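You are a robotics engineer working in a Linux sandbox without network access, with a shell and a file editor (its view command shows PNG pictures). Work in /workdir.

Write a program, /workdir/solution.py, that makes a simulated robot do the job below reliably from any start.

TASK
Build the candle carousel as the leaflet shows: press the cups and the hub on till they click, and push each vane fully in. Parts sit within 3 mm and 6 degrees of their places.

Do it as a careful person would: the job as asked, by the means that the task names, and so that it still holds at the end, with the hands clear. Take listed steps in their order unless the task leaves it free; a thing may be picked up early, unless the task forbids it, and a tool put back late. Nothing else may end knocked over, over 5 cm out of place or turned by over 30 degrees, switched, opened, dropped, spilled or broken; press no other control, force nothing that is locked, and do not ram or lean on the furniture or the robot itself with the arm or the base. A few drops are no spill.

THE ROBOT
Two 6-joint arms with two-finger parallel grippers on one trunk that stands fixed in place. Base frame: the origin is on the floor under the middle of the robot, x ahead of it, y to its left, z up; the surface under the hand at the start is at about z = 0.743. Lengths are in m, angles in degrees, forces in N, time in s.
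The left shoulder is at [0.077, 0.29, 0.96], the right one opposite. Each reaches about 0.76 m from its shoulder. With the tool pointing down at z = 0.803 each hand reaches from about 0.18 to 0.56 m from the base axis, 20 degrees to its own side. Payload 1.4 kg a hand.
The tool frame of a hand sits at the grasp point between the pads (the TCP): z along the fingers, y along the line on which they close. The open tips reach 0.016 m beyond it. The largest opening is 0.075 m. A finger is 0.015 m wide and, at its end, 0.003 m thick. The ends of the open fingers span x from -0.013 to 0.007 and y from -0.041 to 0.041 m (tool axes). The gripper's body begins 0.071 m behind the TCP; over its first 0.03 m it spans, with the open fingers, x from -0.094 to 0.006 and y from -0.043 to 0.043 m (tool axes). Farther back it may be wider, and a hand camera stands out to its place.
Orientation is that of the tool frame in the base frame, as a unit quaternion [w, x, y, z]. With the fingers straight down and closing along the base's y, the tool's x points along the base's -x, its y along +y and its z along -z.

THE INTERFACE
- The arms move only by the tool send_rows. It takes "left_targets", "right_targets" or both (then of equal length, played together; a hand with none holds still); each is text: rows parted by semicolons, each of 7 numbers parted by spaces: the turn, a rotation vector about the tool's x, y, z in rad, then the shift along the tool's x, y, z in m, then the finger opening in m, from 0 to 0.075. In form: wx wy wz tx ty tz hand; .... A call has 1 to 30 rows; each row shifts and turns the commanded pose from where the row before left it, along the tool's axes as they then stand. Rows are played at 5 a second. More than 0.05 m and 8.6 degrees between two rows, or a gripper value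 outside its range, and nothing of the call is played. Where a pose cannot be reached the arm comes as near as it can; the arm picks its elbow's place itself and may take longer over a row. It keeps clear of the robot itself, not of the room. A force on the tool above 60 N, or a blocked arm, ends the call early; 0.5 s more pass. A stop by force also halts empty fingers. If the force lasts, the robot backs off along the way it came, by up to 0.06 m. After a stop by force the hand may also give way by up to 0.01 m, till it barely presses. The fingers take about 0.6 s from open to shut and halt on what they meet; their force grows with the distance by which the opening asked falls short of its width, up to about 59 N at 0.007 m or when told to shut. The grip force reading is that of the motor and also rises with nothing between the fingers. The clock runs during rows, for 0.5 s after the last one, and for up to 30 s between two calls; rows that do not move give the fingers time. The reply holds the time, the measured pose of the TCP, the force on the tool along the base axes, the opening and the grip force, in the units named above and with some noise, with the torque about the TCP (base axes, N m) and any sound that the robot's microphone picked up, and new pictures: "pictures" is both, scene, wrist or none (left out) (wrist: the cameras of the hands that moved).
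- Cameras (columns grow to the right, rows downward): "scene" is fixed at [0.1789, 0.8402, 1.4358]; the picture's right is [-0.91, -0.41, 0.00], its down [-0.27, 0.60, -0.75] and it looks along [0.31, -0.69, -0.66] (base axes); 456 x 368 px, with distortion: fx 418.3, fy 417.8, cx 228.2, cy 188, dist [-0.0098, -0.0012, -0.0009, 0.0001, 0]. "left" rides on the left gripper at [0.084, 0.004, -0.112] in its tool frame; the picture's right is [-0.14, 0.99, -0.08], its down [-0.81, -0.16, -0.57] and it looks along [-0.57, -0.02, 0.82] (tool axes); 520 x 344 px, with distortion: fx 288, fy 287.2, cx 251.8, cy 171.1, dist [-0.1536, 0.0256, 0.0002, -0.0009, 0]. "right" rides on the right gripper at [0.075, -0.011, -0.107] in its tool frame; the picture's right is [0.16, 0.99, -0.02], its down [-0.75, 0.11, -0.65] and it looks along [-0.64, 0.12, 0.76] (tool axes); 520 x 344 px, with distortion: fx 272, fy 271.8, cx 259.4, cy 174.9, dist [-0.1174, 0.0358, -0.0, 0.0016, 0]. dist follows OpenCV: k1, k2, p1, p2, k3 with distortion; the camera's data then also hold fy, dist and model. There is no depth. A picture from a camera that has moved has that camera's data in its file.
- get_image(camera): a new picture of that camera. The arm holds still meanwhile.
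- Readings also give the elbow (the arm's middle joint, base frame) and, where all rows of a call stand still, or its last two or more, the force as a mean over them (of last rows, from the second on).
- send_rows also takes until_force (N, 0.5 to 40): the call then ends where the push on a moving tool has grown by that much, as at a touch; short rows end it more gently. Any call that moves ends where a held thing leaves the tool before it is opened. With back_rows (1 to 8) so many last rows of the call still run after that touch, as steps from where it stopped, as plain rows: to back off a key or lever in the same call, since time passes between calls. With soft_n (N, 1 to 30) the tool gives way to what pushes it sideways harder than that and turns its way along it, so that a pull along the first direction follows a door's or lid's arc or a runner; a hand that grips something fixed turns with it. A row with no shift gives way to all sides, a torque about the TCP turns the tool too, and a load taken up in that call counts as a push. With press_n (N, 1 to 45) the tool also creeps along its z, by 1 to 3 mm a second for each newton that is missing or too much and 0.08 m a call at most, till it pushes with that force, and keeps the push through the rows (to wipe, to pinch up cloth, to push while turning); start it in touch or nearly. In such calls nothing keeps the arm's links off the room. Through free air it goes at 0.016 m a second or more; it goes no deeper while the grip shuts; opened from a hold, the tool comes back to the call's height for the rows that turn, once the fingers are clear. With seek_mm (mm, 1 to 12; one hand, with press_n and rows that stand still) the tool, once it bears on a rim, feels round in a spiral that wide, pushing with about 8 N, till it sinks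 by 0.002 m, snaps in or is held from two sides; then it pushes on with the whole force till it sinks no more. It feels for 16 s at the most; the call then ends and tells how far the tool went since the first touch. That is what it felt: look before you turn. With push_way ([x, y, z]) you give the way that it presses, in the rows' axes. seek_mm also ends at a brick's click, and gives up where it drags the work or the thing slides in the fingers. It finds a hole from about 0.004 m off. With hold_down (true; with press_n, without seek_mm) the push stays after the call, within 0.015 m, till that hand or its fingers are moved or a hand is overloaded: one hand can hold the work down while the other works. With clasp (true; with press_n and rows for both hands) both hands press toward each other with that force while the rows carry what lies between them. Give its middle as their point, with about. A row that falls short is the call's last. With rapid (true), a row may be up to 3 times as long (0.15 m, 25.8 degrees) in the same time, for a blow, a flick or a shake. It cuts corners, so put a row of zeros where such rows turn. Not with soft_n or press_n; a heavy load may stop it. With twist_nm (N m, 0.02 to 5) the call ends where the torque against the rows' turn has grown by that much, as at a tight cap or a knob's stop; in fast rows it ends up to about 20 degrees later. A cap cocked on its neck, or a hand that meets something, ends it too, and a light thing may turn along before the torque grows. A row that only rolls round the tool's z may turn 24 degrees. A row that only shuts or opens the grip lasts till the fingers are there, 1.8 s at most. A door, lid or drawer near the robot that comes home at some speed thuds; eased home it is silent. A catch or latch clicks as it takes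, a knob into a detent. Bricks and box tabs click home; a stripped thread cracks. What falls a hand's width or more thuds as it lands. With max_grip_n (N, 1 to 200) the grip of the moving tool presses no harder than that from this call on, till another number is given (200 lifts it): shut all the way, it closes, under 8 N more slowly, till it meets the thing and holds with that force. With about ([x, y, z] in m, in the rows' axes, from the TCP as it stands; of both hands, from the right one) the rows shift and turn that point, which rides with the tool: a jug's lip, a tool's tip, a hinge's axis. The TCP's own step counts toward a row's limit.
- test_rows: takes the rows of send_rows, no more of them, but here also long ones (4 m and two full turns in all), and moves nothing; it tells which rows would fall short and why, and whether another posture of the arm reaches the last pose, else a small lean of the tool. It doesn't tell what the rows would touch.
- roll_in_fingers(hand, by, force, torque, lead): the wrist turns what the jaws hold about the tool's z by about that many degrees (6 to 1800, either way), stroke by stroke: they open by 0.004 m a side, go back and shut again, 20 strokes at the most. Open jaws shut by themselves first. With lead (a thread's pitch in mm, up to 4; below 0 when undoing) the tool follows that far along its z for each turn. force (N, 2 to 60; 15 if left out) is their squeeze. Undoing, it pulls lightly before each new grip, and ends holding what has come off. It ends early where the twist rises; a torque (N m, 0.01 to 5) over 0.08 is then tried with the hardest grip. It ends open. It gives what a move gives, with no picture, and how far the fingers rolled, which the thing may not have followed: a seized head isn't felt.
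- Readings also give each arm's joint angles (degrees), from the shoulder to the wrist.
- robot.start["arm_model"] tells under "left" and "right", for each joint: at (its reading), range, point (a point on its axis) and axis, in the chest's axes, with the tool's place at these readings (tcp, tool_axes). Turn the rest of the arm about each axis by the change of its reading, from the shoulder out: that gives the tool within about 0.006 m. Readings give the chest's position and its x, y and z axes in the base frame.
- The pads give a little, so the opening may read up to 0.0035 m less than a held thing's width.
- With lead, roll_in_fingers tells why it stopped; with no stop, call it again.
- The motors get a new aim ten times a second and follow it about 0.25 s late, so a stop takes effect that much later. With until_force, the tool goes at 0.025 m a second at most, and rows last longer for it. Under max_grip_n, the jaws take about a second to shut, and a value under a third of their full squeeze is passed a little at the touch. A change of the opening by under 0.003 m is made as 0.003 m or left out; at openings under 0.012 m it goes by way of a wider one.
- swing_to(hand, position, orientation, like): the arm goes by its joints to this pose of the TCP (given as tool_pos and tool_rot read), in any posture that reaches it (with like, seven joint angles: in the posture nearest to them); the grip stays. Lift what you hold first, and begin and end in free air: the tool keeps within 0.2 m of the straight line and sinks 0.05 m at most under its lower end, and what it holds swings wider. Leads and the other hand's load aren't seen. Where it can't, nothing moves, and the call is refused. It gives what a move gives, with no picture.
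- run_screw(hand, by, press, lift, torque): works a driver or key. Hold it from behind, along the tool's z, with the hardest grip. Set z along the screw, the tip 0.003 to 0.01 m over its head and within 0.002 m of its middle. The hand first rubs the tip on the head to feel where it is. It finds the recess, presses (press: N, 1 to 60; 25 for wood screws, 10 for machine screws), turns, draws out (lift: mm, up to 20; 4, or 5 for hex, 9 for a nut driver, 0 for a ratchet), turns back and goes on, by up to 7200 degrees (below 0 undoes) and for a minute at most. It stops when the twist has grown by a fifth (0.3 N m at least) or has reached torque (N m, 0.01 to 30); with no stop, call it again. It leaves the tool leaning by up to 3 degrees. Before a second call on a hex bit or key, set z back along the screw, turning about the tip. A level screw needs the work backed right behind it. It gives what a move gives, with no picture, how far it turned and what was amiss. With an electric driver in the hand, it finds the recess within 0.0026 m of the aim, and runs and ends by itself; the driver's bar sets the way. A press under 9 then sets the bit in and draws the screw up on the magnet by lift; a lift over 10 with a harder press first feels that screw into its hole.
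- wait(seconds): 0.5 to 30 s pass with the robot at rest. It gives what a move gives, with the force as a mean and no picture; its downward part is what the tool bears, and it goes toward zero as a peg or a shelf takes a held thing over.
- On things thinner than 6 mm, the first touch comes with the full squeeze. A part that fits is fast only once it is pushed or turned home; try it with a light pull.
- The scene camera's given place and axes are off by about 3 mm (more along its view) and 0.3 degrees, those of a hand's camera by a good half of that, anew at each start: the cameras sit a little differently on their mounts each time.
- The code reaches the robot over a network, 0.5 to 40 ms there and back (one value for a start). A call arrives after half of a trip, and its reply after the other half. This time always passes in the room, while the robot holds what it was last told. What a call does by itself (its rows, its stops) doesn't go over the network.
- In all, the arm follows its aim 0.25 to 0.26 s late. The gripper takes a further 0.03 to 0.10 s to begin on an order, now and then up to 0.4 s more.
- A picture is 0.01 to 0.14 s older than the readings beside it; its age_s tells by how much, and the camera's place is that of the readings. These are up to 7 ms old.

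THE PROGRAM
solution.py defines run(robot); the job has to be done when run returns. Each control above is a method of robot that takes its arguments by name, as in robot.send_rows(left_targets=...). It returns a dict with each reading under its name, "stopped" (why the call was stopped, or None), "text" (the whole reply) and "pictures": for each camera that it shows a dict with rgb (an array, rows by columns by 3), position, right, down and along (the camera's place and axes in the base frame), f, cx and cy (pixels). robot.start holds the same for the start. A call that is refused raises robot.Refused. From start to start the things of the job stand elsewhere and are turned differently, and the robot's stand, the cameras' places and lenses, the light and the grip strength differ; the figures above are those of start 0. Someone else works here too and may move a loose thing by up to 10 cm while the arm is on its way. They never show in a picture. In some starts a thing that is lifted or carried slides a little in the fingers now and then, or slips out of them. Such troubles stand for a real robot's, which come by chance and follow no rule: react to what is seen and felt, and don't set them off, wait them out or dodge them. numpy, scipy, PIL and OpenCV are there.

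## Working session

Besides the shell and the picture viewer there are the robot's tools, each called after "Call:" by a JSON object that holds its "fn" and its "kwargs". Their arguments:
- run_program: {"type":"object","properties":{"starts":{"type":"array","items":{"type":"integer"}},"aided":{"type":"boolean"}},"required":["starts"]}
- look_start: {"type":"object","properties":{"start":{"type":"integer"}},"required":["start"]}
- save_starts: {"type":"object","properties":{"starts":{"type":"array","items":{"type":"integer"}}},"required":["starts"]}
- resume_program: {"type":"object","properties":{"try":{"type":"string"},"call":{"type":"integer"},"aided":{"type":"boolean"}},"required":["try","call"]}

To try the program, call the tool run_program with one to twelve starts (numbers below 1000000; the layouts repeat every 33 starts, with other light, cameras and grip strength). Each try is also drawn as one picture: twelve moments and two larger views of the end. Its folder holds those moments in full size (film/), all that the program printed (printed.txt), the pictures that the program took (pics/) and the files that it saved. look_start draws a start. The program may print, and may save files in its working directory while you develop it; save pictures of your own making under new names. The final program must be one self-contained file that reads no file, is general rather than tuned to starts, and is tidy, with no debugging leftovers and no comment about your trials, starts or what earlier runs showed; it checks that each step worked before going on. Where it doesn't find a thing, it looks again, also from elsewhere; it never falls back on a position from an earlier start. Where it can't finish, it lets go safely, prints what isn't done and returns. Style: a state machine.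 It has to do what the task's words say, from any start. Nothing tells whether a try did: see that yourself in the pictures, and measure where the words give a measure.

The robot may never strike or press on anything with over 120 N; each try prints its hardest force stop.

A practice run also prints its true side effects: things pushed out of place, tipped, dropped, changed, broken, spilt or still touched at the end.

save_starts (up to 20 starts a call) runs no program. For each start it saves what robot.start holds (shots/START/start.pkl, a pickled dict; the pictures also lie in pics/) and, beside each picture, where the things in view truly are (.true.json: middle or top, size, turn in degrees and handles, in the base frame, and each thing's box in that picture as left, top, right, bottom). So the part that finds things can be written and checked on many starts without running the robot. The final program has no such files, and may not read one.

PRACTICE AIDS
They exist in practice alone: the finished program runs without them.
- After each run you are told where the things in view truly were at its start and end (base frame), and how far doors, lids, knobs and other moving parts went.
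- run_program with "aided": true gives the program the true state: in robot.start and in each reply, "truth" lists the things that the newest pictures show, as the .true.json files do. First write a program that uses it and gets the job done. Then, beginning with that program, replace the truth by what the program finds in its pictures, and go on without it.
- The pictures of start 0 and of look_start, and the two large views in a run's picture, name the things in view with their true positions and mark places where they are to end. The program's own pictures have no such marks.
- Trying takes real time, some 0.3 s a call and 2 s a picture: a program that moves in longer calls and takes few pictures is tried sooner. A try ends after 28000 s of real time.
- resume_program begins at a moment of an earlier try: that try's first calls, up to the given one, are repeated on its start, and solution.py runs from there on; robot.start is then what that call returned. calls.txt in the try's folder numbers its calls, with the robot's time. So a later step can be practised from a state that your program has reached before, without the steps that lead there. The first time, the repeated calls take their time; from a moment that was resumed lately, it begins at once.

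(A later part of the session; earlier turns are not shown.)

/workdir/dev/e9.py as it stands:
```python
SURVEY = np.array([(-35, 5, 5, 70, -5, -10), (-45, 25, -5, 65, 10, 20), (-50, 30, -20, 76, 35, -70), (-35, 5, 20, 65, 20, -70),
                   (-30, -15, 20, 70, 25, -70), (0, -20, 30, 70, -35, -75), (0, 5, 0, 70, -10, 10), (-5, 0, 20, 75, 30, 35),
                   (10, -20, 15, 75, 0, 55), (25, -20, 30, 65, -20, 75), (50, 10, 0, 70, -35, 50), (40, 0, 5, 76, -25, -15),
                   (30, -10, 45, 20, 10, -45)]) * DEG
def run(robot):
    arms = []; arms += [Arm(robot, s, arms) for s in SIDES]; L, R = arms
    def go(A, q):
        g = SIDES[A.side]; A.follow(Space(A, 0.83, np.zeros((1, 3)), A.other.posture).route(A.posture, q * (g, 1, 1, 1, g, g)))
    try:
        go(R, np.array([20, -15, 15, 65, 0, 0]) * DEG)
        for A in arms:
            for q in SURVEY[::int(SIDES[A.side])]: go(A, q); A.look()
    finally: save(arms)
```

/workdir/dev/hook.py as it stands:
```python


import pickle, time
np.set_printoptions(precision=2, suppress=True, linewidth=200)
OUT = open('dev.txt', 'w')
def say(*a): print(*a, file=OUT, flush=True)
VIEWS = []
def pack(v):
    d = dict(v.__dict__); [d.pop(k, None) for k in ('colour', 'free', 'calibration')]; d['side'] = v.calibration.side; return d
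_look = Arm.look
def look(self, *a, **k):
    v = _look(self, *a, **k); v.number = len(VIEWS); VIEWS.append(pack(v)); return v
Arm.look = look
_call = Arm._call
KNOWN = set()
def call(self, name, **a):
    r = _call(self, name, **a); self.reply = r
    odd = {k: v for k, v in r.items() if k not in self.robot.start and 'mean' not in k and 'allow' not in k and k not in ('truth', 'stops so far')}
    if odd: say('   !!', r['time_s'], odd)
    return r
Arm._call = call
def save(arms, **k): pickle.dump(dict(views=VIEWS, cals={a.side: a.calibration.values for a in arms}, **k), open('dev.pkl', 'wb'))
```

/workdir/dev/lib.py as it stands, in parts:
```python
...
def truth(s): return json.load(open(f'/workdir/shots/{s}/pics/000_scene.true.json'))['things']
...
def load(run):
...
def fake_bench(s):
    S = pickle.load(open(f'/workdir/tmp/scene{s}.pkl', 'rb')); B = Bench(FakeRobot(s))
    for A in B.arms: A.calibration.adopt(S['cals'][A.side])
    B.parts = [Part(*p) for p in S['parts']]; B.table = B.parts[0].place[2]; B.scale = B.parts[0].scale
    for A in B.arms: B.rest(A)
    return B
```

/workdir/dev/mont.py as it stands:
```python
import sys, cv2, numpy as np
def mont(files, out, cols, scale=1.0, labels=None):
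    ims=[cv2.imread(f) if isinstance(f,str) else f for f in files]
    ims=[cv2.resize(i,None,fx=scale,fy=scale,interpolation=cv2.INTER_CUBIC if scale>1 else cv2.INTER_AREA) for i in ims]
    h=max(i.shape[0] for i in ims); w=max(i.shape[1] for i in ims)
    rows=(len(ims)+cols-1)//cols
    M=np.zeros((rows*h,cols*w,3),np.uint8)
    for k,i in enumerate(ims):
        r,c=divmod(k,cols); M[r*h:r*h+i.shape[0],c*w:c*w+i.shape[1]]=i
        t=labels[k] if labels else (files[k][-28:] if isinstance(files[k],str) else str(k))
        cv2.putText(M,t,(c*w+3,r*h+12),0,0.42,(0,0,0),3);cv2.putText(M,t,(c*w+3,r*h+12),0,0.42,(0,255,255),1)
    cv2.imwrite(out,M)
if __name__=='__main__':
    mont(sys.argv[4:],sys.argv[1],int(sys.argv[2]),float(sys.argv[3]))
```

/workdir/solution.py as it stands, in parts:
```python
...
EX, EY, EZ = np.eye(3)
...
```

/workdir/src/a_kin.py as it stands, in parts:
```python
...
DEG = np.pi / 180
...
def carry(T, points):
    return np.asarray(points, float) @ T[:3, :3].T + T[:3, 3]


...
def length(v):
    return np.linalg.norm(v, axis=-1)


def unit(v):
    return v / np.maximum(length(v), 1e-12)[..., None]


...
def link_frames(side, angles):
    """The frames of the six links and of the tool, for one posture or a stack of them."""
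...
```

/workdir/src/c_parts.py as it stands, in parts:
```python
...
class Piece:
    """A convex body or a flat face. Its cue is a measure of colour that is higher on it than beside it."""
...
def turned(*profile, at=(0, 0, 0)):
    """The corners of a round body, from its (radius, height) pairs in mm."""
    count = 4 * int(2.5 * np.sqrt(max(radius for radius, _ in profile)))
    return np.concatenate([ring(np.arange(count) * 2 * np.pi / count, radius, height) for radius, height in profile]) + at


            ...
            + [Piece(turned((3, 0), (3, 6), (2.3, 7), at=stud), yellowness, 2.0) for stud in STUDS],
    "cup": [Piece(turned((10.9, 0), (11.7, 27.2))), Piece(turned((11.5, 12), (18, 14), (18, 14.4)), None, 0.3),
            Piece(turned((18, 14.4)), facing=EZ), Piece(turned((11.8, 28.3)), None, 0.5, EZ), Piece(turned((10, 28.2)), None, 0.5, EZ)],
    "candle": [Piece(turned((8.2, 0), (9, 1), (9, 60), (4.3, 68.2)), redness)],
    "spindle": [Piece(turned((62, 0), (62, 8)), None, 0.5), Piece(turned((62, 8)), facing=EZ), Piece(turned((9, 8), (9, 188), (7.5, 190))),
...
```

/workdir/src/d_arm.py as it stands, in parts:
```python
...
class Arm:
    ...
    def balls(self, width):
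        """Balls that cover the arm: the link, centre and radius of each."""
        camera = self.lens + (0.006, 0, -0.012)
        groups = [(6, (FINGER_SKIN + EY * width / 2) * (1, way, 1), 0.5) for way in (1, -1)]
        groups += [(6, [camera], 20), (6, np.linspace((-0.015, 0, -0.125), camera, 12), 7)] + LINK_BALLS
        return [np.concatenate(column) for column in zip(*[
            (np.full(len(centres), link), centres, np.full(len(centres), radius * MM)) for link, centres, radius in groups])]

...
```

View /workdir/start0/pics/000_scene.png

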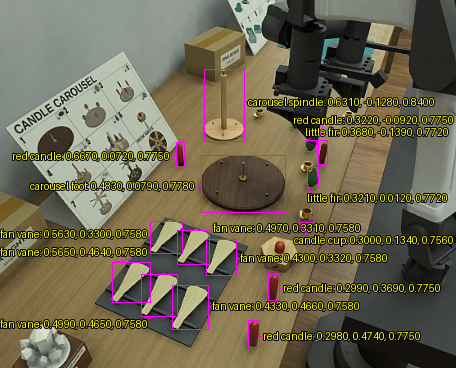

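```bash
cd /workdir/dev && cat > q.py <<'E'
from lib import *
exec(open('e9.py').read())
B=fake_bench(0); A=B.arms[0]
extra=np.array([(-20,20,20,5,-15,25),(-40,45,-25,25,15,-20),(5,0,45,-10,20,60),(10,40,-20,35,-20,0)])*DEG
for q in np.r_[SURVEY,extra]:
    links,c,r=A.balls(0.075); F=link_frames('left',q); p=np.einsum('nij,nj->ni',F[links,:3,:3],c)+F[links,:3,3]; T=F[6]
    g=T[:3,:3]@unit(np.array([-.6,0,.8])); e=carry(T,A.lens)
    print(q/DEG,T[:3,3],'low %.3f'%(p[:,2]-r).min(),'gaze',g,e+g*(0.74-e[2])/min(g[2],-.05))
for s in range(33):
    T=truth(s); st=pickle.load(open(f'../shots/{s}/start.pkl','rb'))
    print(s,np.array(st['left_tool_pos']),np.array(st['right_tool_pos']),np.array(T[1]['centre'][:2]),T[1]['foot_top_z'][1],np.sort([length(np.array(t['centre'][:2])-(.06,.3)) for t in T if 'vane' in t['name']]))
E
python3 q.py
cat > q2.py <<'E'
import cv2,numpy as np,glob,os
from mont import mont
ref=cv2.imread('../shots/0/pics/000_scene.png'); up=lambda i:cv2.resize(i,None,fx=3,fy=3,interpolation=cv2.INTER_CUBIC)
quad=np.float32([(5,130),(128,54),(177,160),(72,246)])*3; H0=cv2.getPerspectiveTransform(quad,np.float32([(0,0),(200,0),(200,150),(0,150)]))
m=np.zeros(up(ref).shape[:2],np.uint8); cv2.fillConvexPoly(m,quad.astype(int),1); S=cv2.SIFT_create(); k0,d0=S.detectAndCompute(up(ref),m); ims=[];L=[]
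for s in sorted(map(int,os.listdir('../shots'))):
    im=up(cv2.imread(f'../shots/{s}/pics/000_scene.png')); k,d=S.detectAndCompute(im,None); g=[a for a,b in cv2.BFMatcher().knnMatch(d0,d,2) if a.distance<.8*b.distance]
    H,_=cv2.findHomography(np.float32([k[a.trainIdx].pt for a in g]),np.float32([k0[a.queryIdx].pt for a in g]),cv2.RANSAC,3); ims.append(cv2.warpPerspective(im,H0@H,(200,150))); L.append(str(s))
mont(ims,'../tmp/a.png',8,1,L)
E
python3 q2.py
```

```text
[-35.   5.   5.  70.  -5. -10.] [0.29 0.11 1.  ] low 0.975 gaze [ 0.61 -0.39 -0.69] [ 0.52 -0.03  0.74]
[-45.  25.  -5.  65.  10.  20.] [0.35 0.08 0.93] low 0.910 gaze [ 0.4  -0.49 -0.77] [ 0.45 -0.05  0.74]
[-50.  30. -20.  76.  35. -70.] [0.37 0.03 0.97] low 0.948 gaze [ 0.85  0.42 -0.32] [0.99 0.34 0.74]
[-35.   5.  20.  65.  20. -70.] [0.3  0.16 0.93] low 0.907 gaze [ 0.63  0.54 -0.56] [0.51 0.34 0.74]
[-30. -15.  20.  70.  25. -70.] [0.29 0.2  1.02] low 0.994 gaze [ 0.71  0.57 -0.42] [0.76 0.59 0.74]
[  0. -20.  30.  70. -35. -75.] [0.26 0.17 1.04] low 1.013 gaze [ 0.32  0.02 -0.95] [0.36 0.18 0.74]
[  0.   5.   0.  70. -10.  10.] [0.37 0.28 1.02] low 0.997 gaze [ 0.77 -0.24 -0.59] [0.74 0.17 0.74]
[-5.  0. 20. 75. 30. 35.] [0.29 0.39 1.  ] low 0.966 gaze [ 0.42  0.07 -0.9 ] [0.41 0.41 0.74]
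[ 10. -20.  15.  75.   0.  55.] [0.28 0.37 1.05] low 1.027 gaze [ 0.67 -0.38 -0.63] [0.62 0.19 0.74]
[ 25. -20.  30.  65. -20.  75.] [0.28 0.38 0.99] low 0.961 gaze [ 0.61 -0.62 -0.49] [0.59 0.08 0.74]
[ 50.  10.   0.  70. -35.  50.] [0.32 0.51 1.01] low 0.979 gaze [ 0.93 -0.19 -0.32] [1.1  0.35 0.74]
[ 40.   0.   5.  76. -25. -15.] [0.31 0.41 1.04] low 1.006 gaze [ 0.66  0.3  -0.69] [0.59 0.54 0.74]
[ 30. -10.  45.  20.  10. -45.] [0.34 0.46 0.91] low 0.882 gaze [ 0.38  0.86 -0.34] [0.53 0.89 0.74]
[-20.  20.  20.   5. -15.  25.] [0.5  0.11 0.9 ] low 0.877 gaze [ 0.68 -0.73 -0.12] [ 1.44 -0.89  0.74]
[-40.  45. -25.  25.  15. -20.] [ 0.54 -0.06  0.92] low 0.902 gaze [ 0.96 -0.27 -0.11] [ 2.11 -0.51  0.74]
[  5.   0.  45. -10.  20.  60.] [0.45 0.43 0.95] low 0.907 gaze [ 0.95 -0.13 -0.29] [1.16 0.33 0.74]
[ 10.  40. -20.  35. -20.   0.] [0.6  0.34 0.92] low 0.893 gaze [ 0.96 -0.11 -0.27] [1.23 0.27 0.74]
0 [0.31 0.13 0.99] [ 0.26 -0.07  0.97] [ 0.63 -0.13] 0.938 [0.37 0.41 0.44 0.47 0.5  0.53]
1 [0.29 0.42 0.97] [ 0.33 -0.21  0.97] [ 0.62 -0.27] 0.948 [0.44 0.44 0.5  0.51 0.57 0.57]
2 [0.28 0.44 1.01] [ 0.24 -0.49  0.96] [ 0.7  -0.21] 0.934 [0.4  0.44 0.46 0.5  0.52 0.55]
3 [0.29 0.43 0.98] [ 0.29 -0.16  1.02] [ 0.48 -0.28] 0.961 [0.42 0.43 0.48 0.5  0.55 0.56]
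4 [0.25 0.48 0.98] [ 0.31 -0.13  0.98] [ 0.61 -0.1 ] 0.964 [0.43 0.45 0.5  0.52 0.57 0.58]
5 [0.26 0.47 0.96] [ 0.3  -0.13  0.96] [ 0.66 -0.25] 0.931 [0.5  0.56 0.56 0.61 0.62 0.66]
6 [0.29 0.42 0.97] [ 0.28 -0.18  1.  ] [ 0.71 -0.39] 0.947 [0.5  0.51 0.57 0.58 0.63 0.64]
7 [0.26 0.29 0.96] [ 0.31 -0.37  0.95] [ 0.52 -0.27] 0.925 [0.39 0.42 0.45 0.48 0.51 0.54]
8 [0.29 0.43 0.99] [ 0.32 -0.23  0.96] [ 0.51 -0.2 ] 0.932 [0.37 0.37 0.43 0.43 0.49 0.5 ]
9 [0.31 0.38 0.97] [ 0.33 -0.31  1.03] [ 0.53 -0.25] 0.939 [0.39 0.41 0.45 0.47 0.51 0.53]
10 [0.33 0.23 0.97] [ 0.27 -0.04  0.97] [ 0.64 -0.07] 0.948 [0.44 0.44 0.51 0.51 0.57 0.58]
11 [0.3  0.4  0.97] [ 0.31 -0.24  0.97] [ 0.58 -0.38] 0.944 [0.46 0.47 0.52 0.53 0.58 0.59]
12 [0.28 0.19 1.01] [ 0.27 -0.03  0.97] [ 0.72 -0.25] 0.943 [0.48 0.49 0.55 0.56 0.62 0.63]
13 [0.29 0.16 0.98] [ 0.32 -0.11  0.98] [ 0.64 -0.18] 0.951 [0.5  0.52 0.56 0.58 0.63 0.64]
14 [0.25 0.47 0.98] [ 0.31 -0.12  0.98] [ 0.69 -0.32] 0.956 [0.45 0.47 0.52 0.53 0.59 0.6 ]
15 [0.32 0.11 0.98] [ 0.31 -0.24  1.  ] [ 0.66 -0.3 ] 0.96 [0.4  0.43 0.47 0.49 0.53 0.55]
16 [0.23 0.49 0.98] [ 0.27 -0.06  0.98] [ 0.5  -0.16] 0.959 [0.39 0.4  0.45 0.47 0.52 0.53]
17 [0.27 0.45 0.97] [ 0.29 -0.16  1.01] [ 0.65 -0.4 ] 0.94 [0.46 0.46 0.52 0.52 0.58 0.58]
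18 [0.25 0.49 0.98] [ 0.26 -0.08  0.98] [ 0.59 -0.22] 0.966 [0.41 0.42 0.47 0.48 0.54 0.55]
19 [0.29 0.42 0.99] [ 0.31 -0.24  0.97] [ 0.58 -0.28] 0.938 [0.38 0.4  0.44 0.46 0.5  0.52]
20 [0.27 0.45 0.96] [ 0.31 -0.12  0.97] [ 0.67 -0.31] 0.944 [0.5  0.52 0.57 0.58 0.63 0.65]
21 [0.3  0.26 1.02] [ 0.27 -0.02  0.99] [ 0.59 -0.23] 0.943 [0.37 0.38 0.43 0.45 0.5  0.51]
22 [0.33 0.21 0.97] [ 0.31 -0.12  0.97] [ 0.57 -0.21] 0.941 [0.41 0.47 0.47 0.53 0.53 0.58]
23 [0.34 0.39 0.97] [ 0.31 -0.36  0.96] [ 0.63 -0.23] 0.946 [0.49 0.51 0.55 0.56 0.61 0.62]
24 [0.26 0.46 0.97] [ 0.31 -0.13  0.98] [ 0.56 -0.15] 0.951 [0.42 0.43 0.48 0.49 0.54 0.55]
25 [0.28 0.43 0.96] [ 0.32 -0.23  1.01] [ 0.65 -0.33] 0.932 [0.52 0.52 0.58 0.58 0.64 0.64]
26 [0.3  0.15 1.03] [ 0.31 -0.12  0.97] [ 0.72 -0.24] 0.961 [0.51 0.57 0.57 0.62 0.63 0.67]
27 [0.21 0.52 1.03] [ 0.27 -0.01  0.96] [ 0.64 -0.15] 0.928 [0.45 0.47 0.51 0.53 0.57 0.59]
28 [0.31 0.24 1.  ] [ 0.27 -0.05  0.99] [ 0.65 -0.26] 0.954 [0.4  0.41 0.47 0.47 0.53 0.53]
29 [0.29 0.42 0.96] [ 0.35 -0.26  0.99] [ 0.61 -0.41] 0.951 [0.49 0.52 0.55 0.58 0.62 0.64]
30 [0.29 0.43 0.99] [ 0.32 -0.22  0.96] [ 0.55 -0.31] 0.944 [0.48 0.51 0.54 0.56 0.6  0.62]
31 [0.29 0.41 0.97] [ 0.34 -0.2   0.97] [ 0.48 -0.26] 0.938 [0.41 0.41 0.47 0.47 0.53 0.53]
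32 [0.32 0.1  0.98] [ 0.33 -0.22  0.98] [ 0.52 -0.37] 0.952 [0.5  0.53 0.56 0.59 0.62 0.64]
```

View /workdir/tmp/a.png

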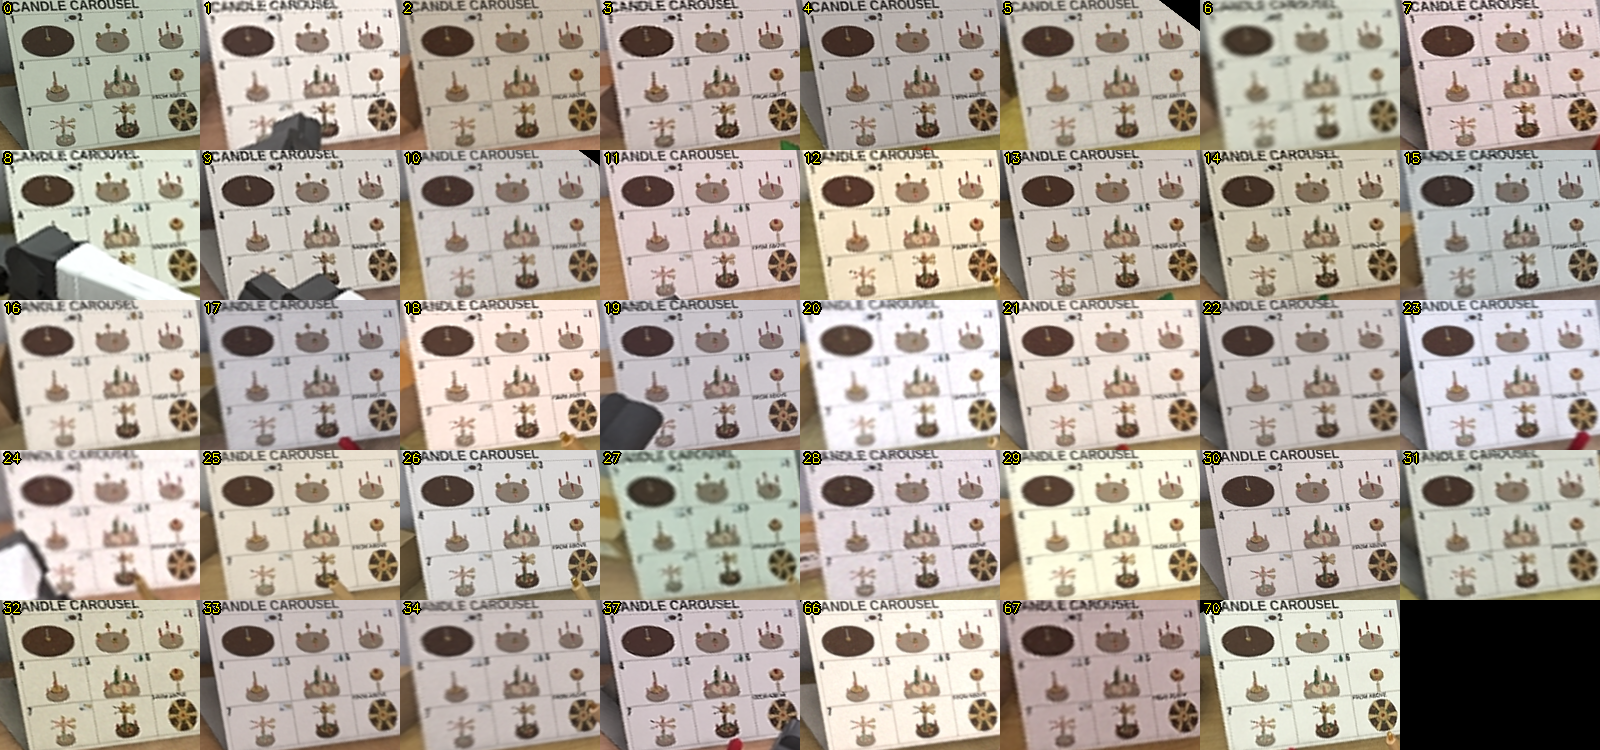

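```bash
cd /workdir && python3 - <<'E'
import re
s=open('src/c_parts.py').read()
a=s.index('    "cup": ['); b=s.index('    "candle":')
s=s[:a]+'''    "cup": [Piece(turned((11, 0), (11, 12))), Piece(turned((11.7, 12), (11.7, 28))), Piece(turned((11, 11.2), (18, 13.2), (18, 13.6)), None, 0.0),
            Piece(turned((18, 13.6)), facing=EZ), Piece(turned((11.7, 28)), None, 0.5, EZ)],
'''+s[b:]
open('src/c_parts.py','w').write(s)
s=open('dev/e9.py').read()
s=s.replace("(-35, 5, 5, 70, -5, -10), (-45","(-30, -25, 35, 40, -10, 30), (-35, 5, 5, 70, -5, -10), (-45")
open('dev/e9.py','w').write(s)
E
cat src/*.py dev/hook.py dev/e9.py > solution.py; cd dev; python3 q.py | head -2
```

```text
[-30. -25.  35.  40. -10.  30.] [0.3  0.15 1.01] low 0.981 gaze [ 0.54 -0.81 -0.23] [ 0.93 -0.79  0.74]
[-35.   5.   5.  70.  -5. -10.] [0.29 0.11 1.  ] low 0.975 gaze [ 0.61 -0.39 -0.69] [ 0.52 -0.03  0.74]
```

Call:
{"fn": "run_program", "kwargs": {"starts": [43,44,45,46,47,48,49,50,51,52,53,54]}}

```text
start 43: the program ran to its end; ended at 101 s after 87 calls; force stops 0; side effects: none; picture: runs/034_start43/film.png
truly, at the start (base frame, m): carousel foot middle [0.466, 0.093, 0.778], turned -93.0 degrees; carousel spindle middle [0.635, -0.065, 0.844], turned -140.0 degrees; little fir middle [0.332, -0.194, 0.772], turned 155.0 degrees; little fir middle [0.583, -0.27, 0.772], turned -26.0 degrees; little fir middle [0.486, -0.207, 0.772], turned 3.0 degrees; red candle middle [0.389, -0.176, 0.775], turned 64.0 degrees; red candle middle [0.311, 0.365, 0.775], turned 17.0 degrees; red candle middle [0.371, 0.552, 0.775], turned -28.0 degrees; red candle middle [0.269, 0.457, 0.775], turned 41.0 degrees; fan vane middle [0.467, 0.474, 0.758], turned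 -77.0 degrees; fan vane middle [0.533, 0.489, 0.758], turned -77.0 degrees; fan vane middle [0.601, 0.503, 0.758], turned -76.0 degrees; fan vane middle [0.498, 0.343, 0.758], turned -77.0 degrees; fan vane middle [0.563, 0.358, 0.758], turned -77.0 degrees; fan vane middle [0.629, 0.373, 0.758], turned -77.0 degrees; candle cup middle [0.338, -0.034, 0.755], turned -35.0 degrees
truly, at the end (base frame, m): carousel foot middle [0.466, 0.093, 0.778], turned -93.0 degrees; carousel spindle middle [0.635, -0.065, 0.844], turned -140.0 degrees; little fir middle [0.332, -0.194, 0.772], turned 155.0 degrees; little fir middle [0.486, -0.207, 0.772], turned 3.0 degrees; red candle middle [0.389, -0.176, 0.775], turned 64.0 degrees; red candle middle [0.311, 0.365, 0.775], turned 17.0 degrees; red candle middle [0.371, 0.552, 0.775], turned -28.0 degrees; red candle middle [0.269, 0.457, 0.775], turned 41.0 degrees; fan vane middle [0.467, 0.474, 0.758], turned -77.0 degrees; fan vane middle [0.533, 0.489, 0.758], turned -77.0 degrees; fan vane middle [0.601, 0.503, 0.758], turned -76.0 degrees; fan vane middle [0.498, 0.343, 0.758], turned -77.0 degrees; fan vane middle [0.563, 0.358, 0.758], turned -77.0 degrees; fan vane middle [0.629, 0.373, 0.758], turned -77.0 degrees; candle cup middle [0.338, -0.034, 0.755], turned -35.0 degrees; candle cup middle [0.387, -0.132, 0.755], turned -179.0 degrees

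start 44: the program ran to its end; ended at 100 s after 87 calls; force stops 0; side effects: none; picture: runs/034_start44/film.png
truly, at the start (base frame, m): carousel foot middle [0.483, -0.02, 0.778], turned -83.0 degrees; carousel spindle middle [0.577, -0.378, 0.843], turned -164.0 degrees; little fir middle [0.348, 0.304, 0.772], turned -22.0 degrees; little fir middle [0.453, 0.413, 0.772], turned -4.0 degrees; little fir middle [0.628, -0.077, 0.772], turned -58.0 degrees; red candle middle [0.303, -0.062, 0.775], turned 124.0 degrees; red candle middle [0.322, 0.362, 0.775], turned -152.0 degrees; red candle middle [0.303, -0.259, 0.775], turned -144.0 degrees; red candle middle [0.29, -0.428, 0.775], turned 162.0 degrees; fan vane middle [0.524, 0.321, 0.757], turned -94.0 degrees; fan vane middle [0.583, 0.316, 0.757], turned -94.0 degrees; fan vane middle [0.643, 0.312, 0.757], turned -94.0 degrees; fan vane middle [0.515, 0.195, 0.757], turned -94.0 degrees; fan vane middle [0.574, 0.19, 0.757], turned -94.0 degrees; fan vane middle [0.634, 0.186, 0.757], turned -94.0 degrees; candle cup middle [0.361, -0.223, 0.756], turned -114.0 degrees
truly, at the end (base frame, m): carousel foot middle [0.483, -0.02, 0.778], turned -83.0 degrees; carousel spindle middle [0.577, -0.378, 0.843], turned -164.0 degrees; little fir middle [0.348, 0.304, 0.772], turned -22.0 degrees; little fir middle [0.453, 0.413, 0.772], turned -4.0 degrees; little fir middle [0.628, -0.077, 0.772], turned -58.0 degrees; red candle middle [0.303, -0.062, 0.775], turned 124.0 degrees; red candle middle [0.322, 0.362, 0.775], turned -152.0 degrees; red candle middle [0.303, -0.259, 0.775], turned -144.0 degrees; red candle middle [0.29, -0.428, 0.775], turned 162.0 degrees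; fan vane middle [0.524, 0.321, 0.757], turned -94.0 degrees; fan vane middle [0.583, 0.316, 0.757], turned -94.0 degrees; fan vane middle [0.643, 0.312, 0.757], turned -94.0 degrees; fan vane middle [0.515, 0.195, 0.757], turned -94.0 degrees; fan vane middle [0.574, 0.19, 0.757], turned -94.0 degrees; fan vane middle [0.634, 0.186, 0.757], turned -94.0 degrees; candle cup middle [0.361, -0.223, 0.756], turned -114.0 degrees

start 45: the program ran to its end; ended at 103 s after 87 calls; force stops 0; side effects: none; picture: runs/034_start45/film.png
truly, at the start (base frame, m): carousel foot middle [0.553, -0.054, 0.777], turned -96.0 degrees; carousel spindle middle [0.724, -0.25, 0.841], turned -84.0 degrees; little fir middle [0.536, 0.49, 0.771], turned 152.0 degrees; little fir middle [0.621, -0.354, 0.771], turned 106.0 degrees; little fir middle [0.486, 0.435, 0.771], turned -148.0 degrees; red candle middle [0.344, 0.047, 0.774], turned 4.0 degrees; red candle middle [0.359, -0.079, 0.774], turned -120.0 degrees; red candle middle [0.498, -0.349, 0.774], turned -167.0 degrees; red candle middle [0.395, 0.345, 0.774], turned 51.0 degrees; fan vane middle [0.536, 0.328, 0.755], turned -89.0 degrees; fan vane middle [0.608, 0.329, 0.755], turned -89.0 degrees; fan vane middle [0.676, 0.329, 0.755], turned -89.0 degrees; fan vane middle [0.542, 0.198, 0.755], turned -89.0 degrees; fan vane middle [0.61, 0.199, 0.755], turned -89.0 degrees; fan vane middle [0.678, 0.199, 0.755], turned -89.0 degrees; candle cup middle [0.362, -0.174, 0.754], turned -84.0 degrees
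truly, at the end (base frame, m): carousel foot middle [0.553, -0.054, 0.777], turned -96.0 degrees; carousel spindle middle [0.724, -0.25, 0.841], turned -84.0 degrees; little fir middle [0.536, 0.49, 0.771], turned 152.0 degrees; little fir middle [0.621, -0.354, 0.771], turned 106.0 degrees; little fir middle [0.486, 0.435, 0.771], turned -148.0 degrees; red candle middle [0.344, 0.047, 0.774], turned 4.0 degrees; red candle middle [0.359, -0.079, 0.774], turned -120.0 degrees; red candle middle [0.498, -0.349, 0.774], turned -167.0 degrees; red candle middle [0.395, 0.345, 0.774], turned 51.0 degrees; fan vane middle [0.536, 0.328, 0.755], turned -89.0 degrees; fan vane middle [0.608, 0.329, 0.755], turned -89.0 degrees; fan vane middle [0.676, 0.329, 0.755], turned -89.0 degrees; fan vane middle [0.542, 0.198, 0.755], turned -89.0 degrees; fan vane middle [0.61, 0.199, 0.755], turned -89.0 degrees; fan vane middle [0.678, 0.199, 0.755], turned -89.0 degrees; candle cup middle [0.362, -0.174, 0.754], turned -84.0 degrees

start 46: the program ran to its end; ended at 99 s after 87 calls; force stops 0; side effects: none; picture: runs/034_start46/film.png
truly, at the start (base frame, m): carousel foot middle [0.499, 0.039, 0.786], turned -111.0 degrees; carousel spindle middle [0.641, -0.181, 0.85], turned 171.0 degrees; little fir middle [0.374, -0.419, 0.78], turned -78.0 degrees; little fir middle [0.394, 0.381, 0.78], turned 0.0 degrees; little fir middle [0.72, -0.029, 0.78], turned 8.0 degrees; red candle middle [0.385, 0.422, 0.783], turned 36.0 degrees; red candle middle [0.392, -0.291, 0.783], turned 77.0 degrees; red candle middle [0.512, -0.284, 0.783], turned -166.0 degrees; red candle middle [0.364, 0.125, 0.783], turned -145.0 degrees; fan vane middle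 [0.555, 0.369, 0.766], turned -81.0 degrees; fan vane middle [0.618, 0.379, 0.766], turned -81.0 degrees; fan vane middle [0.68, 0.388, 0.766], turned -81.0 degrees; fan vane middle [0.576, 0.24, 0.766], turned -81.0 degrees; fan vane middle [0.638, 0.249, 0.766], turned -81.0 degrees; fan vane middle [0.7, 0.259, 0.766], turned -81.0 degrees; candle cup middle [0.407, -0.175, 0.763], turned 126.0 degrees
truly, at the end (base frame, m): carousel foot middle [0.499, 0.039, 0.786], turned -111.0 degrees; carousel spindle middle [0.641, -0.181, 0.85], turned 171.0 degrees; little fir middle [0.374, -0.419, 0.78], turned -78.0 degrees; little fir middle [0.394, 0.381, 0.78], turned 0.0 degrees; little fir middle [0.72, -0.029, 0.78], turned 8.0 degrees; red candle middle [0.385, 0.422, 0.783], turned 36.0 degrees; red candle middle [0.392, -0.291, 0.783], turned 77.0 degrees; red candle middle [0.512, -0.284, 0.783], turned -166.0 degrees; red candle middle [0.364, 0.125, 0.783], turned -145.0 degrees; fan vane middle [0.555, 0.369, 0.766], turned -81.0 degrees; fan vane middle [0.618, 0.379, 0.766], turned -81.0 degrees; fan vane middle [0.68, 0.388, 0.766], turned -81.0 degrees; fan vane middle [0.576, 0.24, 0.766], turned -81.0 degrees; fan vane middle [0.638, 0.249, 0.766], turned -81.0 degrees; fan vane middle [0.7, 0.259, 0.766], turned -81.0 degrees; candle cup middle [0.407, -0.175, 0.763], turned 126.0 degrees

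start 47: the program ran to its end; ended at 100 s after 87 calls; force stops 0; side effects: none; picture: runs/034_start47/film.png
truly, at the start (base frame, m): carousel foot middle [0.604, -0.062, 0.786], turned -77.0 degrees; carousel spindle middle [0.691, -0.323, 0.852], turned -147.0 degrees; little fir middle [0.759, -0.059, 0.78], turned -105.0 degrees; little fir middle [0.616, -0.21, 0.78], turned -113.0 degrees; little fir middle [0.434, 0.397, 0.78], turned -129.0 degrees; red candle middle [0.398, 0.349, 0.783], turned 94.0 degrees; red candle middle [0.523, -0.27, 0.783], turned -116.0 degrees; red candle middle [0.485, 0.433, 0.783], turned -20.0 degrees; red candle middle [0.501, -0.238, 0.783], turned 39.0 degrees; fan vane middle [0.512, 0.335, 0.765], turned -87.0 degrees; fan vane middle [0.579, 0.339, 0.765], turned -87.0 degrees; fan vane middle [0.646, 0.343, 0.765], turned -87.0 degrees; fan vane middle [0.519, 0.205, 0.765], turned -87.0 degrees; fan vane middle [0.586, 0.209, 0.765], turned -87.0 degrees; fan vane middle [0.654, 0.213, 0.765], turned -87.0 degrees; candle cup middle [0.394, -0.168, 0.763], turned 135.0 degrees
truly, at the end (base frame, m): carousel foot middle [0.604, -0.062, 0.786], turned -77.0 degrees; carousel spindle middle [0.691, -0.323, 0.852], turned -147.0 degrees; little fir middle [0.759, -0.059, 0.78], turned -105.0 degrees; little fir middle [0.616, -0.21, 0.78], turned -113.0 degrees; little fir middle [0.434, 0.397, 0.78], turned -129.0 degrees; red candle middle [0.398, 0.349, 0.783], turned 94.0 degrees; red candle middle [0.523, -0.27, 0.783], turned -116.0 degrees; red candle middle [0.485, 0.433, 0.783], turned -20.0 degrees; red candle middle [0.501, -0.238, 0.783], turned 39.0 degrees; fan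 vane middle [0.512, 0.335, 0.765], turned -87.0 degrees; fan vane middle [0.579, 0.339, 0.765], turned -87.0 degrees; fan vane middle [0.646, 0.343, 0.765], turned -87.0 degrees; fan vane middle [0.519, 0.205, 0.765], turned -87.0 degrees; fan vane middle [0.586, 0.209, 0.765], turned -87.0 degrees; fan vane middle [0.654, 0.213, 0.765], turned -87.0 degrees; candle cup middle [0.394, -0.168, 0.763], turned 135.0 degrees

start 48: the program ran to its end; ended at 99 s after 87 calls; force stops 0; side effects: none; picture: runs/034_start48/film.png
truly, at the start (base frame, m): carousel foot middle [0.496, -0.032, 0.784], turned -96.0 degrees; carousel spindle middle [0.662, -0.305, 0.852], turned -133.0 degrees; little fir middle [0.515, -0.246, 0.777], turned 162.0 degrees; little fir middle [0.39, 0.227, 0.777], turned -177.0 degrees; little fir middle [0.734, 0.314, 0.777], turned 92.0 degrees; red candle middle [0.672, -0.022, 0.781], turned 115.0 degrees; red candle middle [0.308, 0.289, 0.781], turned -119.0 degrees; red candle middle [0.317, -0.271, 0.781], turned 62.0 degrees; red candle middle [0.372, -0.462, 0.781], turned 26.0 degrees; fan vane middle [0.464, 0.307, 0.761], turned -88.0 degrees; fan vane middle [0.527, 0.309, 0.761], turned -88.0 degrees; fan vane middle [0.59, 0.311, 0.761], turned -88.0 degrees; fan vane middle [0.467, 0.171, 0.761], turned -88.0 degrees; fan vane middle [0.531, 0.173, 0.761], turned -88.0 degrees; fan vane middle [0.594, 0.174, 0.761], turned -88.0 degrees; candle cup middle [0.318, -0.003, 0.76], turned 19.0 degrees
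truly, at the end (base frame, m): carousel foot middle [0.496, -0.032, 0.784], turned -96.0 degrees; carousel spindle middle [0.662, -0.305, 0.852], turned -133.0 degrees; little fir middle [0.515, -0.246, 0.777], turned 162.0 degrees; little fir middle [0.39, 0.227, 0.777], turned -177.0 degrees; little fir middle [0.734, 0.314, 0.777], turned 92.0 degrees; red candle middle [0.672, -0.022, 0.781], turned 115.0 degrees; red candle middle [0.308, 0.289, 0.781], turned -119.0 degrees; red candle middle [0.317, -0.271, 0.781], turned 62.0 degrees; red candle middle [0.372, -0.462, 0.781], turned 26.0 degrees; fan vane middle [0.464, 0.307, 0.761], turned -88.0 degrees; fan vane middle [0.527, 0.309, 0.761], turned -88.0 degrees; fan vane middle [0.59, 0.311, 0.761], turned -88.0 degrees; fan vane middle [0.467, 0.171, 0.761], turned -88.0 degrees; fan vane middle [0.531, 0.173, 0.761], turned -88.0 degrees; fan vane middle [0.594, 0.174, 0.761], turned -88.0 degrees; candle cup middle [0.318, -0.003, 0.76], turned 19.0 degrees

start 49: the program ran to its end; ended at 102 s after 87 calls; force stops 0; side effects: none; picture: runs/034_start49/film.png
truly, at the start (base frame, m): carousel foot middle [0.512, 0.044, 0.783], turned -74.0 degrees; carousel spindle middle [0.502, -0.157, 0.852], turned 101.0 degrees; little fir middle [0.5, -0.322, 0.777], turned -44.0 degrees; little fir middle [0.346, 0.253, 0.777], turned -111.0 degrees; little fir middle [0.305, 0.492, 0.777], turned 63.0 degrees; red candle middle [0.309, 0.031, 0.78], turned 38.0 degrees; red candle middle [0.278, 0.283, 0.78], turned 135.0 degrees; red candle middle [0.387, -0.07, 0.78], turned -98.0 degrees; red candle middle [0.34, -0.271, 0.78], turned -139.0 degrees; fan vane middle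 [0.444, 0.427, 0.761], turned -88.0 degrees; fan vane middle [0.508, 0.429, 0.761], turned -88.0 degrees; fan vane middle [0.572, 0.431, 0.761], turned -88.0 degrees; fan vane middle [0.448, 0.3, 0.761], turned -88.0 degrees; fan vane middle [0.512, 0.302, 0.761], turned -88.0 degrees; fan vane middle [0.576, 0.304, 0.761], turned -88.0 degrees; candle cup middle [0.355, -0.029, 0.759], turned 123.0 degrees
truly, at the end (base frame, m): carousel foot middle [0.512, 0.044, 0.783], turned -74.0 degrees; carousel spindle middle [0.502, -0.157, 0.852], turned 101.0 degrees; little fir middle [0.5, -0.322, 0.777], turned -44.0 degrees; little fir middle [0.346, 0.253, 0.777], turned -111.0 degrees; little fir middle [0.305, 0.492, 0.777], turned 63.0 degrees; red candle middle [0.309, 0.031, 0.78], turned 38.0 degrees; red candle middle [0.278, 0.283, 0.78], turned 135.0 degrees; red candle middle [0.387, -0.07, 0.78], turned -98.0 degrees; red candle middle [0.34, -0.271, 0.78], turned -139.0 degrees; fan vane middle [0.444, 0.427, 0.761], turned -88.0 degrees; fan vane middle [0.508, 0.429, 0.761], turned -88.0 degrees; fan vane middle [0.572, 0.431, 0.761], turned -88.0 degrees; fan vane middle [0.448, 0.3, 0.761], turned -88.0 degrees; fan vane middle [0.512, 0.302, 0.761], turned -88.0 degrees; fan vane middle [0.576, 0.304, 0.761], turned -88.0 degrees; candle cup middle [0.355, -0.029, 0.759], turned 123.0 degrees

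start 50: the program ran to its end; ended at 101 s after 87 calls; force stops 0; side effects: none; picture: runs/034_start50/film.png
truly, at the start (base frame, m): carousel foot middle [0.477, 0.002, 0.779], turned -92.0 degrees; carousel spindle middle [0.645, -0.402, 0.842], turned -85.0 degrees; little fir middle [0.296, 0.054, 0.773], turned 40.0 degrees; little fir middle [0.307, 0.355, 0.773], turned 33.0 degrees; little fir middle [0.396, -0.395, 0.773], turned 23.0 degrees; red candle middle [0.681, -0.017, 0.776], turned -124.0 degrees; red candle middle [0.582, -0.217, 0.776], turned 105.0 degrees; red candle middle [0.562, -0.165, 0.776], turned 61.0 degrees; red candle middle [0.449, 0.34, 0.776], turned 42.0 degrees; fan vane middle [0.518, 0.33, 0.76], turned -92.0 degrees; fan vane middle [0.579, 0.327, 0.76], turned -92.0 degrees; fan vane middle [0.64, 0.325, 0.76], turned -92.0 degrees; fan vane middle [0.513, 0.206, 0.76], turned -92.0 degrees; fan vane middle [0.574, 0.203, 0.76], turned -92.0 degrees; fan vane middle [0.635, 0.201, 0.76], turned -92.0 degrees; candle cup middle [0.422, -0.193, 0.757], turned -130.0 degrees
truly, at the end (base frame, m): carousel foot middle [0.477, 0.002, 0.779], turned -92.0 degrees; carousel spindle middle [0.645, -0.402, 0.842], turned -85.0 degrees; little fir middle [0.296, 0.054, 0.773], turned 40.0 degrees; little fir middle [0.307, 0.355, 0.773], turned 33.0 degrees; little fir middle [0.396, -0.395, 0.773], turned 23.0 degrees; red candle middle [0.681, -0.017, 0.776], turned -124.0 degrees; red candle middle [0.582, -0.217, 0.776], turned 105.0 degrees; red candle middle [0.562, -0.165, 0.776], turned 61.0 degrees; red candle middle [0.449, 0.34, 0.776], turned 42.0 degrees; fan vane middle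 [0.518, 0.33, 0.76], turned -92.0 degrees; fan vane middle [0.579, 0.327, 0.76], turned -92.0 degrees; fan vane middle [0.64, 0.325, 0.76], turned -92.0 degrees; fan vane middle [0.513, 0.206, 0.76], turned -92.0 degrees; fan vane middle [0.574, 0.203, 0.76], turned -92.0 degrees; fan vane middle [0.635, 0.201, 0.76], turned -92.0 degrees; candle cup middle [0.422, -0.193, 0.757], turned -130.0 degrees

start 51: the program ran to its end; ended at 102 s after 87 calls; force stops 0; side effects: none; picture: runs/034_start51/film.png
truly, at the start (base frame, m): carousel foot middle [0.481, 0.013, 0.786], turned -92.0 degrees; carousel spindle middle [0.594, -0.219, 0.856], turned 16.0 degrees; little fir middle [0.703, 0.346, 0.78], turned 11.0 degrees; little fir middle [0.506, 0.535, 0.78], turned 153.0 degrees; little fir middle [0.449, 0.525, 0.78], turned 88.0 degrees; red candle middle [0.642, -0.12, 0.783], turned -82.0 degrees; red candle middle [0.41, -0.335, 0.783], turned 120.0 degrees; red candle middle [0.575, -0.107, 0.783], turned -149.0 degrees; red candle middle [0.304, -0.081, 0.783], turned -155.0 degrees; fan vane middle [0.468, 0.382, 0.762], turned -92.0 degrees; fan vane middle [0.536, 0.379, 0.762], turned -92.0 degrees; fan vane middle [0.603, 0.376, 0.762], turned -92.0 degrees; fan vane middle [0.463, 0.252, 0.762], turned -92.0 degrees; fan vane middle [0.53, 0.249, 0.762], turned -92.0 degrees; fan vane middle [0.597, 0.246, 0.762], turned -92.0 degrees; candle cup middle [0.34, 0.15, 0.761], turned 63.0 degrees
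truly, at the end (base frame, m): carousel foot middle [0.481, 0.013, 0.786], turned -92.0 degrees; carousel spindle middle [0.594, -0.219, 0.856], turned 16.0 degrees; little fir middle [0.703, 0.346, 0.78], turned 11.0 degrees; little fir middle [0.506, 0.535, 0.78], turned 153.0 degrees; little fir middle [0.449, 0.525, 0.78], turned 88.0 degrees; red candle middle [0.642, -0.12, 0.783], turned -82.0 degrees; red candle middle [0.41, -0.335, 0.783], turned 120.0 degrees; red candle middle [0.575, -0.107, 0.783], turned -149.0 degrees; red candle middle [0.304, -0.081, 0.783], turned -155.0 degrees; fan vane middle [0.468, 0.382, 0.762], turned -92.0 degrees; fan vane middle [0.536, 0.379, 0.762], turned -92.0 degrees; fan vane middle [0.603, 0.376, 0.762], turned -92.0 degrees; fan vane middle [0.463, 0.252, 0.762], turned -92.0 degrees; fan vane middle [0.53, 0.249, 0.762], turned -92.0 degrees; fan vane middle [0.597, 0.246, 0.762], turned -92.0 degrees; candle cup middle [0.34, 0.15, 0.761], turned 63.0 degrees

start 52: the program ran to its end; ended at 102 s after 87 calls; force stops 0; side effects: none; picture: runs/034_start52/film.png
truly, at the start (base frame, m): carousel foot middle [0.429, -0.055, 0.778], turned -83.0 degrees; carousel spindle middle [0.583, -0.283, 0.841], turned -73.0 degrees; little fir middle [0.338, 0.229, 0.773], turned -162.0 degrees; little fir middle [0.434, -0.242, 0.773], turned 56.0 degrees; little fir middle [0.263, 0.351, 0.773], turned -114.0 degrees; red candle middle [0.391, 0.454, 0.776], turned -154.0 degrees; red candle middle [0.293, 0.08, 0.776], turned -99.0 degrees; red candle middle [0.284, -0.108, 0.776], turned -162.0 degrees; red candle middle [0.27, -0.392, 0.776], turned -95.0 degrees; fan vane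 middle [0.438, 0.298, 0.758], turned -88.0 degrees; fan vane middle [0.5, 0.3, 0.758], turned -88.0 degrees; fan vane middle [0.562, 0.303, 0.758], turned -88.0 degrees; fan vane middle [0.443, 0.176, 0.758], turned -88.0 degrees; fan vane middle [0.504, 0.178, 0.758], turned -88.0 degrees; fan vane middle [0.566, 0.181, 0.758], turned -88.0 degrees; candle cup middle [0.366, -0.277, 0.756], turned 135.0 degrees
truly, at the end (base frame, m): carousel foot middle [0.429, -0.055, 0.778], turned -83.0 degrees; carousel spindle middle [0.583, -0.283, 0.841], turned -73.0 degrees; little fir middle [0.338, 0.229, 0.773], turned -162.0 degrees; little fir middle [0.434, -0.242, 0.773], turned 56.0 degrees; little fir middle [0.263, 0.351, 0.773], turned -114.0 degrees; red candle middle [0.391, 0.454, 0.776], turned -154.0 degrees; red candle middle [0.293, 0.08, 0.776], turned -99.0 degrees; red candle middle [0.284, -0.108, 0.776], turned -162.0 degrees; red candle middle [0.27, -0.392, 0.776], turned -95.0 degrees; fan vane middle [0.438, 0.298, 0.758], turned -88.0 degrees; fan vane middle [0.5, 0.3, 0.758], turned -88.0 degrees; fan vane middle [0.562, 0.303, 0.758], turned -88.0 degrees; fan vane middle [0.443, 0.176, 0.758], turned -88.0 degrees; fan vane middle [0.504, 0.178, 0.758], turned -88.0 degrees; fan vane middle [0.566, 0.181, 0.758], turned -88.0 degrees; candle cup middle [0.366, -0.277, 0.756], turned 135.0 degrees

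start 53: the program ran to its end; ended at 102 s after 87 calls; force stops 0; side effects: none; picture: runs/034_start53/film.png
truly, at the start (base frame, m): carousel foot middle [0.553, -0.076, 0.773], turned -85.0 degrees; carousel spindle middle [0.669, -0.313, 0.84], turned 6.0 degrees; little fir middle [0.394, -0.415, 0.767], turned 61.0 degrees; little fir middle [0.539, 0.475, 0.767], turned -159.0 degrees; little fir middle [0.535, -0.286, 0.767], turned 172.0 degrees; red candle middle [0.574, -0.417, 0.77], turned 115.0 degrees; red candle middle [0.35, -0.38, 0.77], turned 67.0 degrees; red candle middle [0.363, 0.061, 0.77], turned 166.0 degrees; red candle middle [0.438, 0.375, 0.77], turned 141.0 degrees; fan vane middle [0.557, 0.268, 0.752], turned -94.0 degrees; fan vane middle [0.624, 0.263, 0.752], turned -94.0 degrees; fan vane middle [0.692, 0.258, 0.752], turned -94.0 degrees; fan vane middle [0.547, 0.131, 0.752], turned -94.0 degrees; fan vane middle [0.614, 0.126, 0.752], turned -94.0 degrees; fan vane middle [0.682, 0.121, 0.752], turned -94.0 degrees; candle cup middle [0.439, -0.287, 0.75], turned 150.0 degrees
truly, at the end (base frame, m): carousel foot middle [0.553, -0.076, 0.773], turned -85.0 degrees; carousel spindle middle [0.669, -0.313, 0.84], turned 6.0 degrees; little fir middle [0.394, -0.415, 0.767], turned 61.0 degrees; little fir middle [0.539, 0.475, 0.767], turned -159.0 degrees; little fir middle [0.535, -0.286, 0.767], turned 172.0 degrees; red candle middle [0.574, -0.417, 0.77], turned 115.0 degrees; red candle middle [0.35, -0.38, 0.77], turned 67.0 degrees; red candle middle [0.363, 0.061, 0.77], turned 166.0 degrees; red candle middle [0.438, 0.375, 0.77], turned 141.0 degrees; fan vane middle [0.557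, 0.268, 0.752], turned -94.0 degrees; fan vane middle [0.624, 0.263, 0.752], turned -94.0 degrees; fan vane middle [0.692, 0.258, 0.752], turned -94.0 degrees; fan vane middle [0.547, 0.131, 0.752], turned -94.0 degrees; fan vane middle [0.614, 0.126, 0.752], turned -94.0 degrees; fan vane middle [0.682, 0.121, 0.752], turned -94.0 degrees; candle cup middle [0.439, -0.287, 0.75], turned 150.0 degrees

start 54: the program ran to its end; ended at 105 s after 87 calls; force stops 0; side effects: none; picture: runs/034_start54/film.png
truly, at the start (base frame, m): carousel foot middle [0.42, 0.016, 0.783], turned -90.0 degrees; carousel spindle middle [0.593, -0.227, 0.845], turned 44.0 degrees; little fir middle [0.259, 0.009, 0.777], turned -123.0 degrees; little fir middle [0.361, 0.526, 0.777], turned -62.0 degrees; little fir middle [0.3, 0.331, 0.777], turned 108.0 degrees; red candle middle [0.319, 0.405, 0.78], turned 12.0 degrees; red candle middle [0.637, 0.1, 0.78], turned 26.0 degrees; red candle middle [0.286, 0.102, 0.78], turned -2.0 degrees; red candle middle [0.354, -0.157, 0.78], turned -169.0 degrees; fan vane middle [0.421, 0.38, 0.764], turned -82.0 degrees; fan vane middle [0.485, 0.389, 0.764], turned -82.0 degrees; fan vane middle [0.549, 0.398, 0.764], turned -82.0 degrees; fan vane middle [0.44, 0.246, 0.764], turned -82.0 degrees; fan vane middle [0.504, 0.255, 0.764], turned -82.0 degrees; fan vane middle [0.568, 0.264, 0.764], turned -82.0 degrees; candle cup middle [0.406, -0.186, 0.761], turned 175.0 degrees
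truly, at the end (base frame, m): carousel foot middle [0.42, 0.016, 0.783], turned -90.0 degrees; carousel spindle middle [0.593, -0.227, 0.845], turned 44.0 degrees; little fir middle [0.259, 0.009, 0.777], turned -123.0 degrees; little fir middle [0.361, 0.526, 0.777], turned -62.0 degrees; little fir middle [0.3, 0.331, 0.777], turned 108.0 degrees; red candle middle [0.319, 0.405, 0.78], turned 12.0 degrees; red candle middle [0.637, 0.1, 0.78], turned 26.0 degrees; red candle middle [0.286, 0.102, 0.78], turned -2.0 degrees; red candle middle [0.354, -0.157, 0.78], turned -169.0 degrees; fan vane middle [0.421, 0.38, 0.764], turned -82.0 degrees; fan vane middle [0.485, 0.389, 0.764], turned -82.0 degrees; fan vane middle [0.549, 0.398, 0.764], turned -82.0 degrees; fan vane middle [0.44, 0.246, 0.764], turned -82.0 degrees; fan vane middle [0.504, 0.255, 0.764], turned -82.0 degrees; fan vane middle [0.568, 0.264, 0.764], turned -82.0 degrees; candle cup middle [0.406, -0.186, 0.761], turned 175.0 degrees
```

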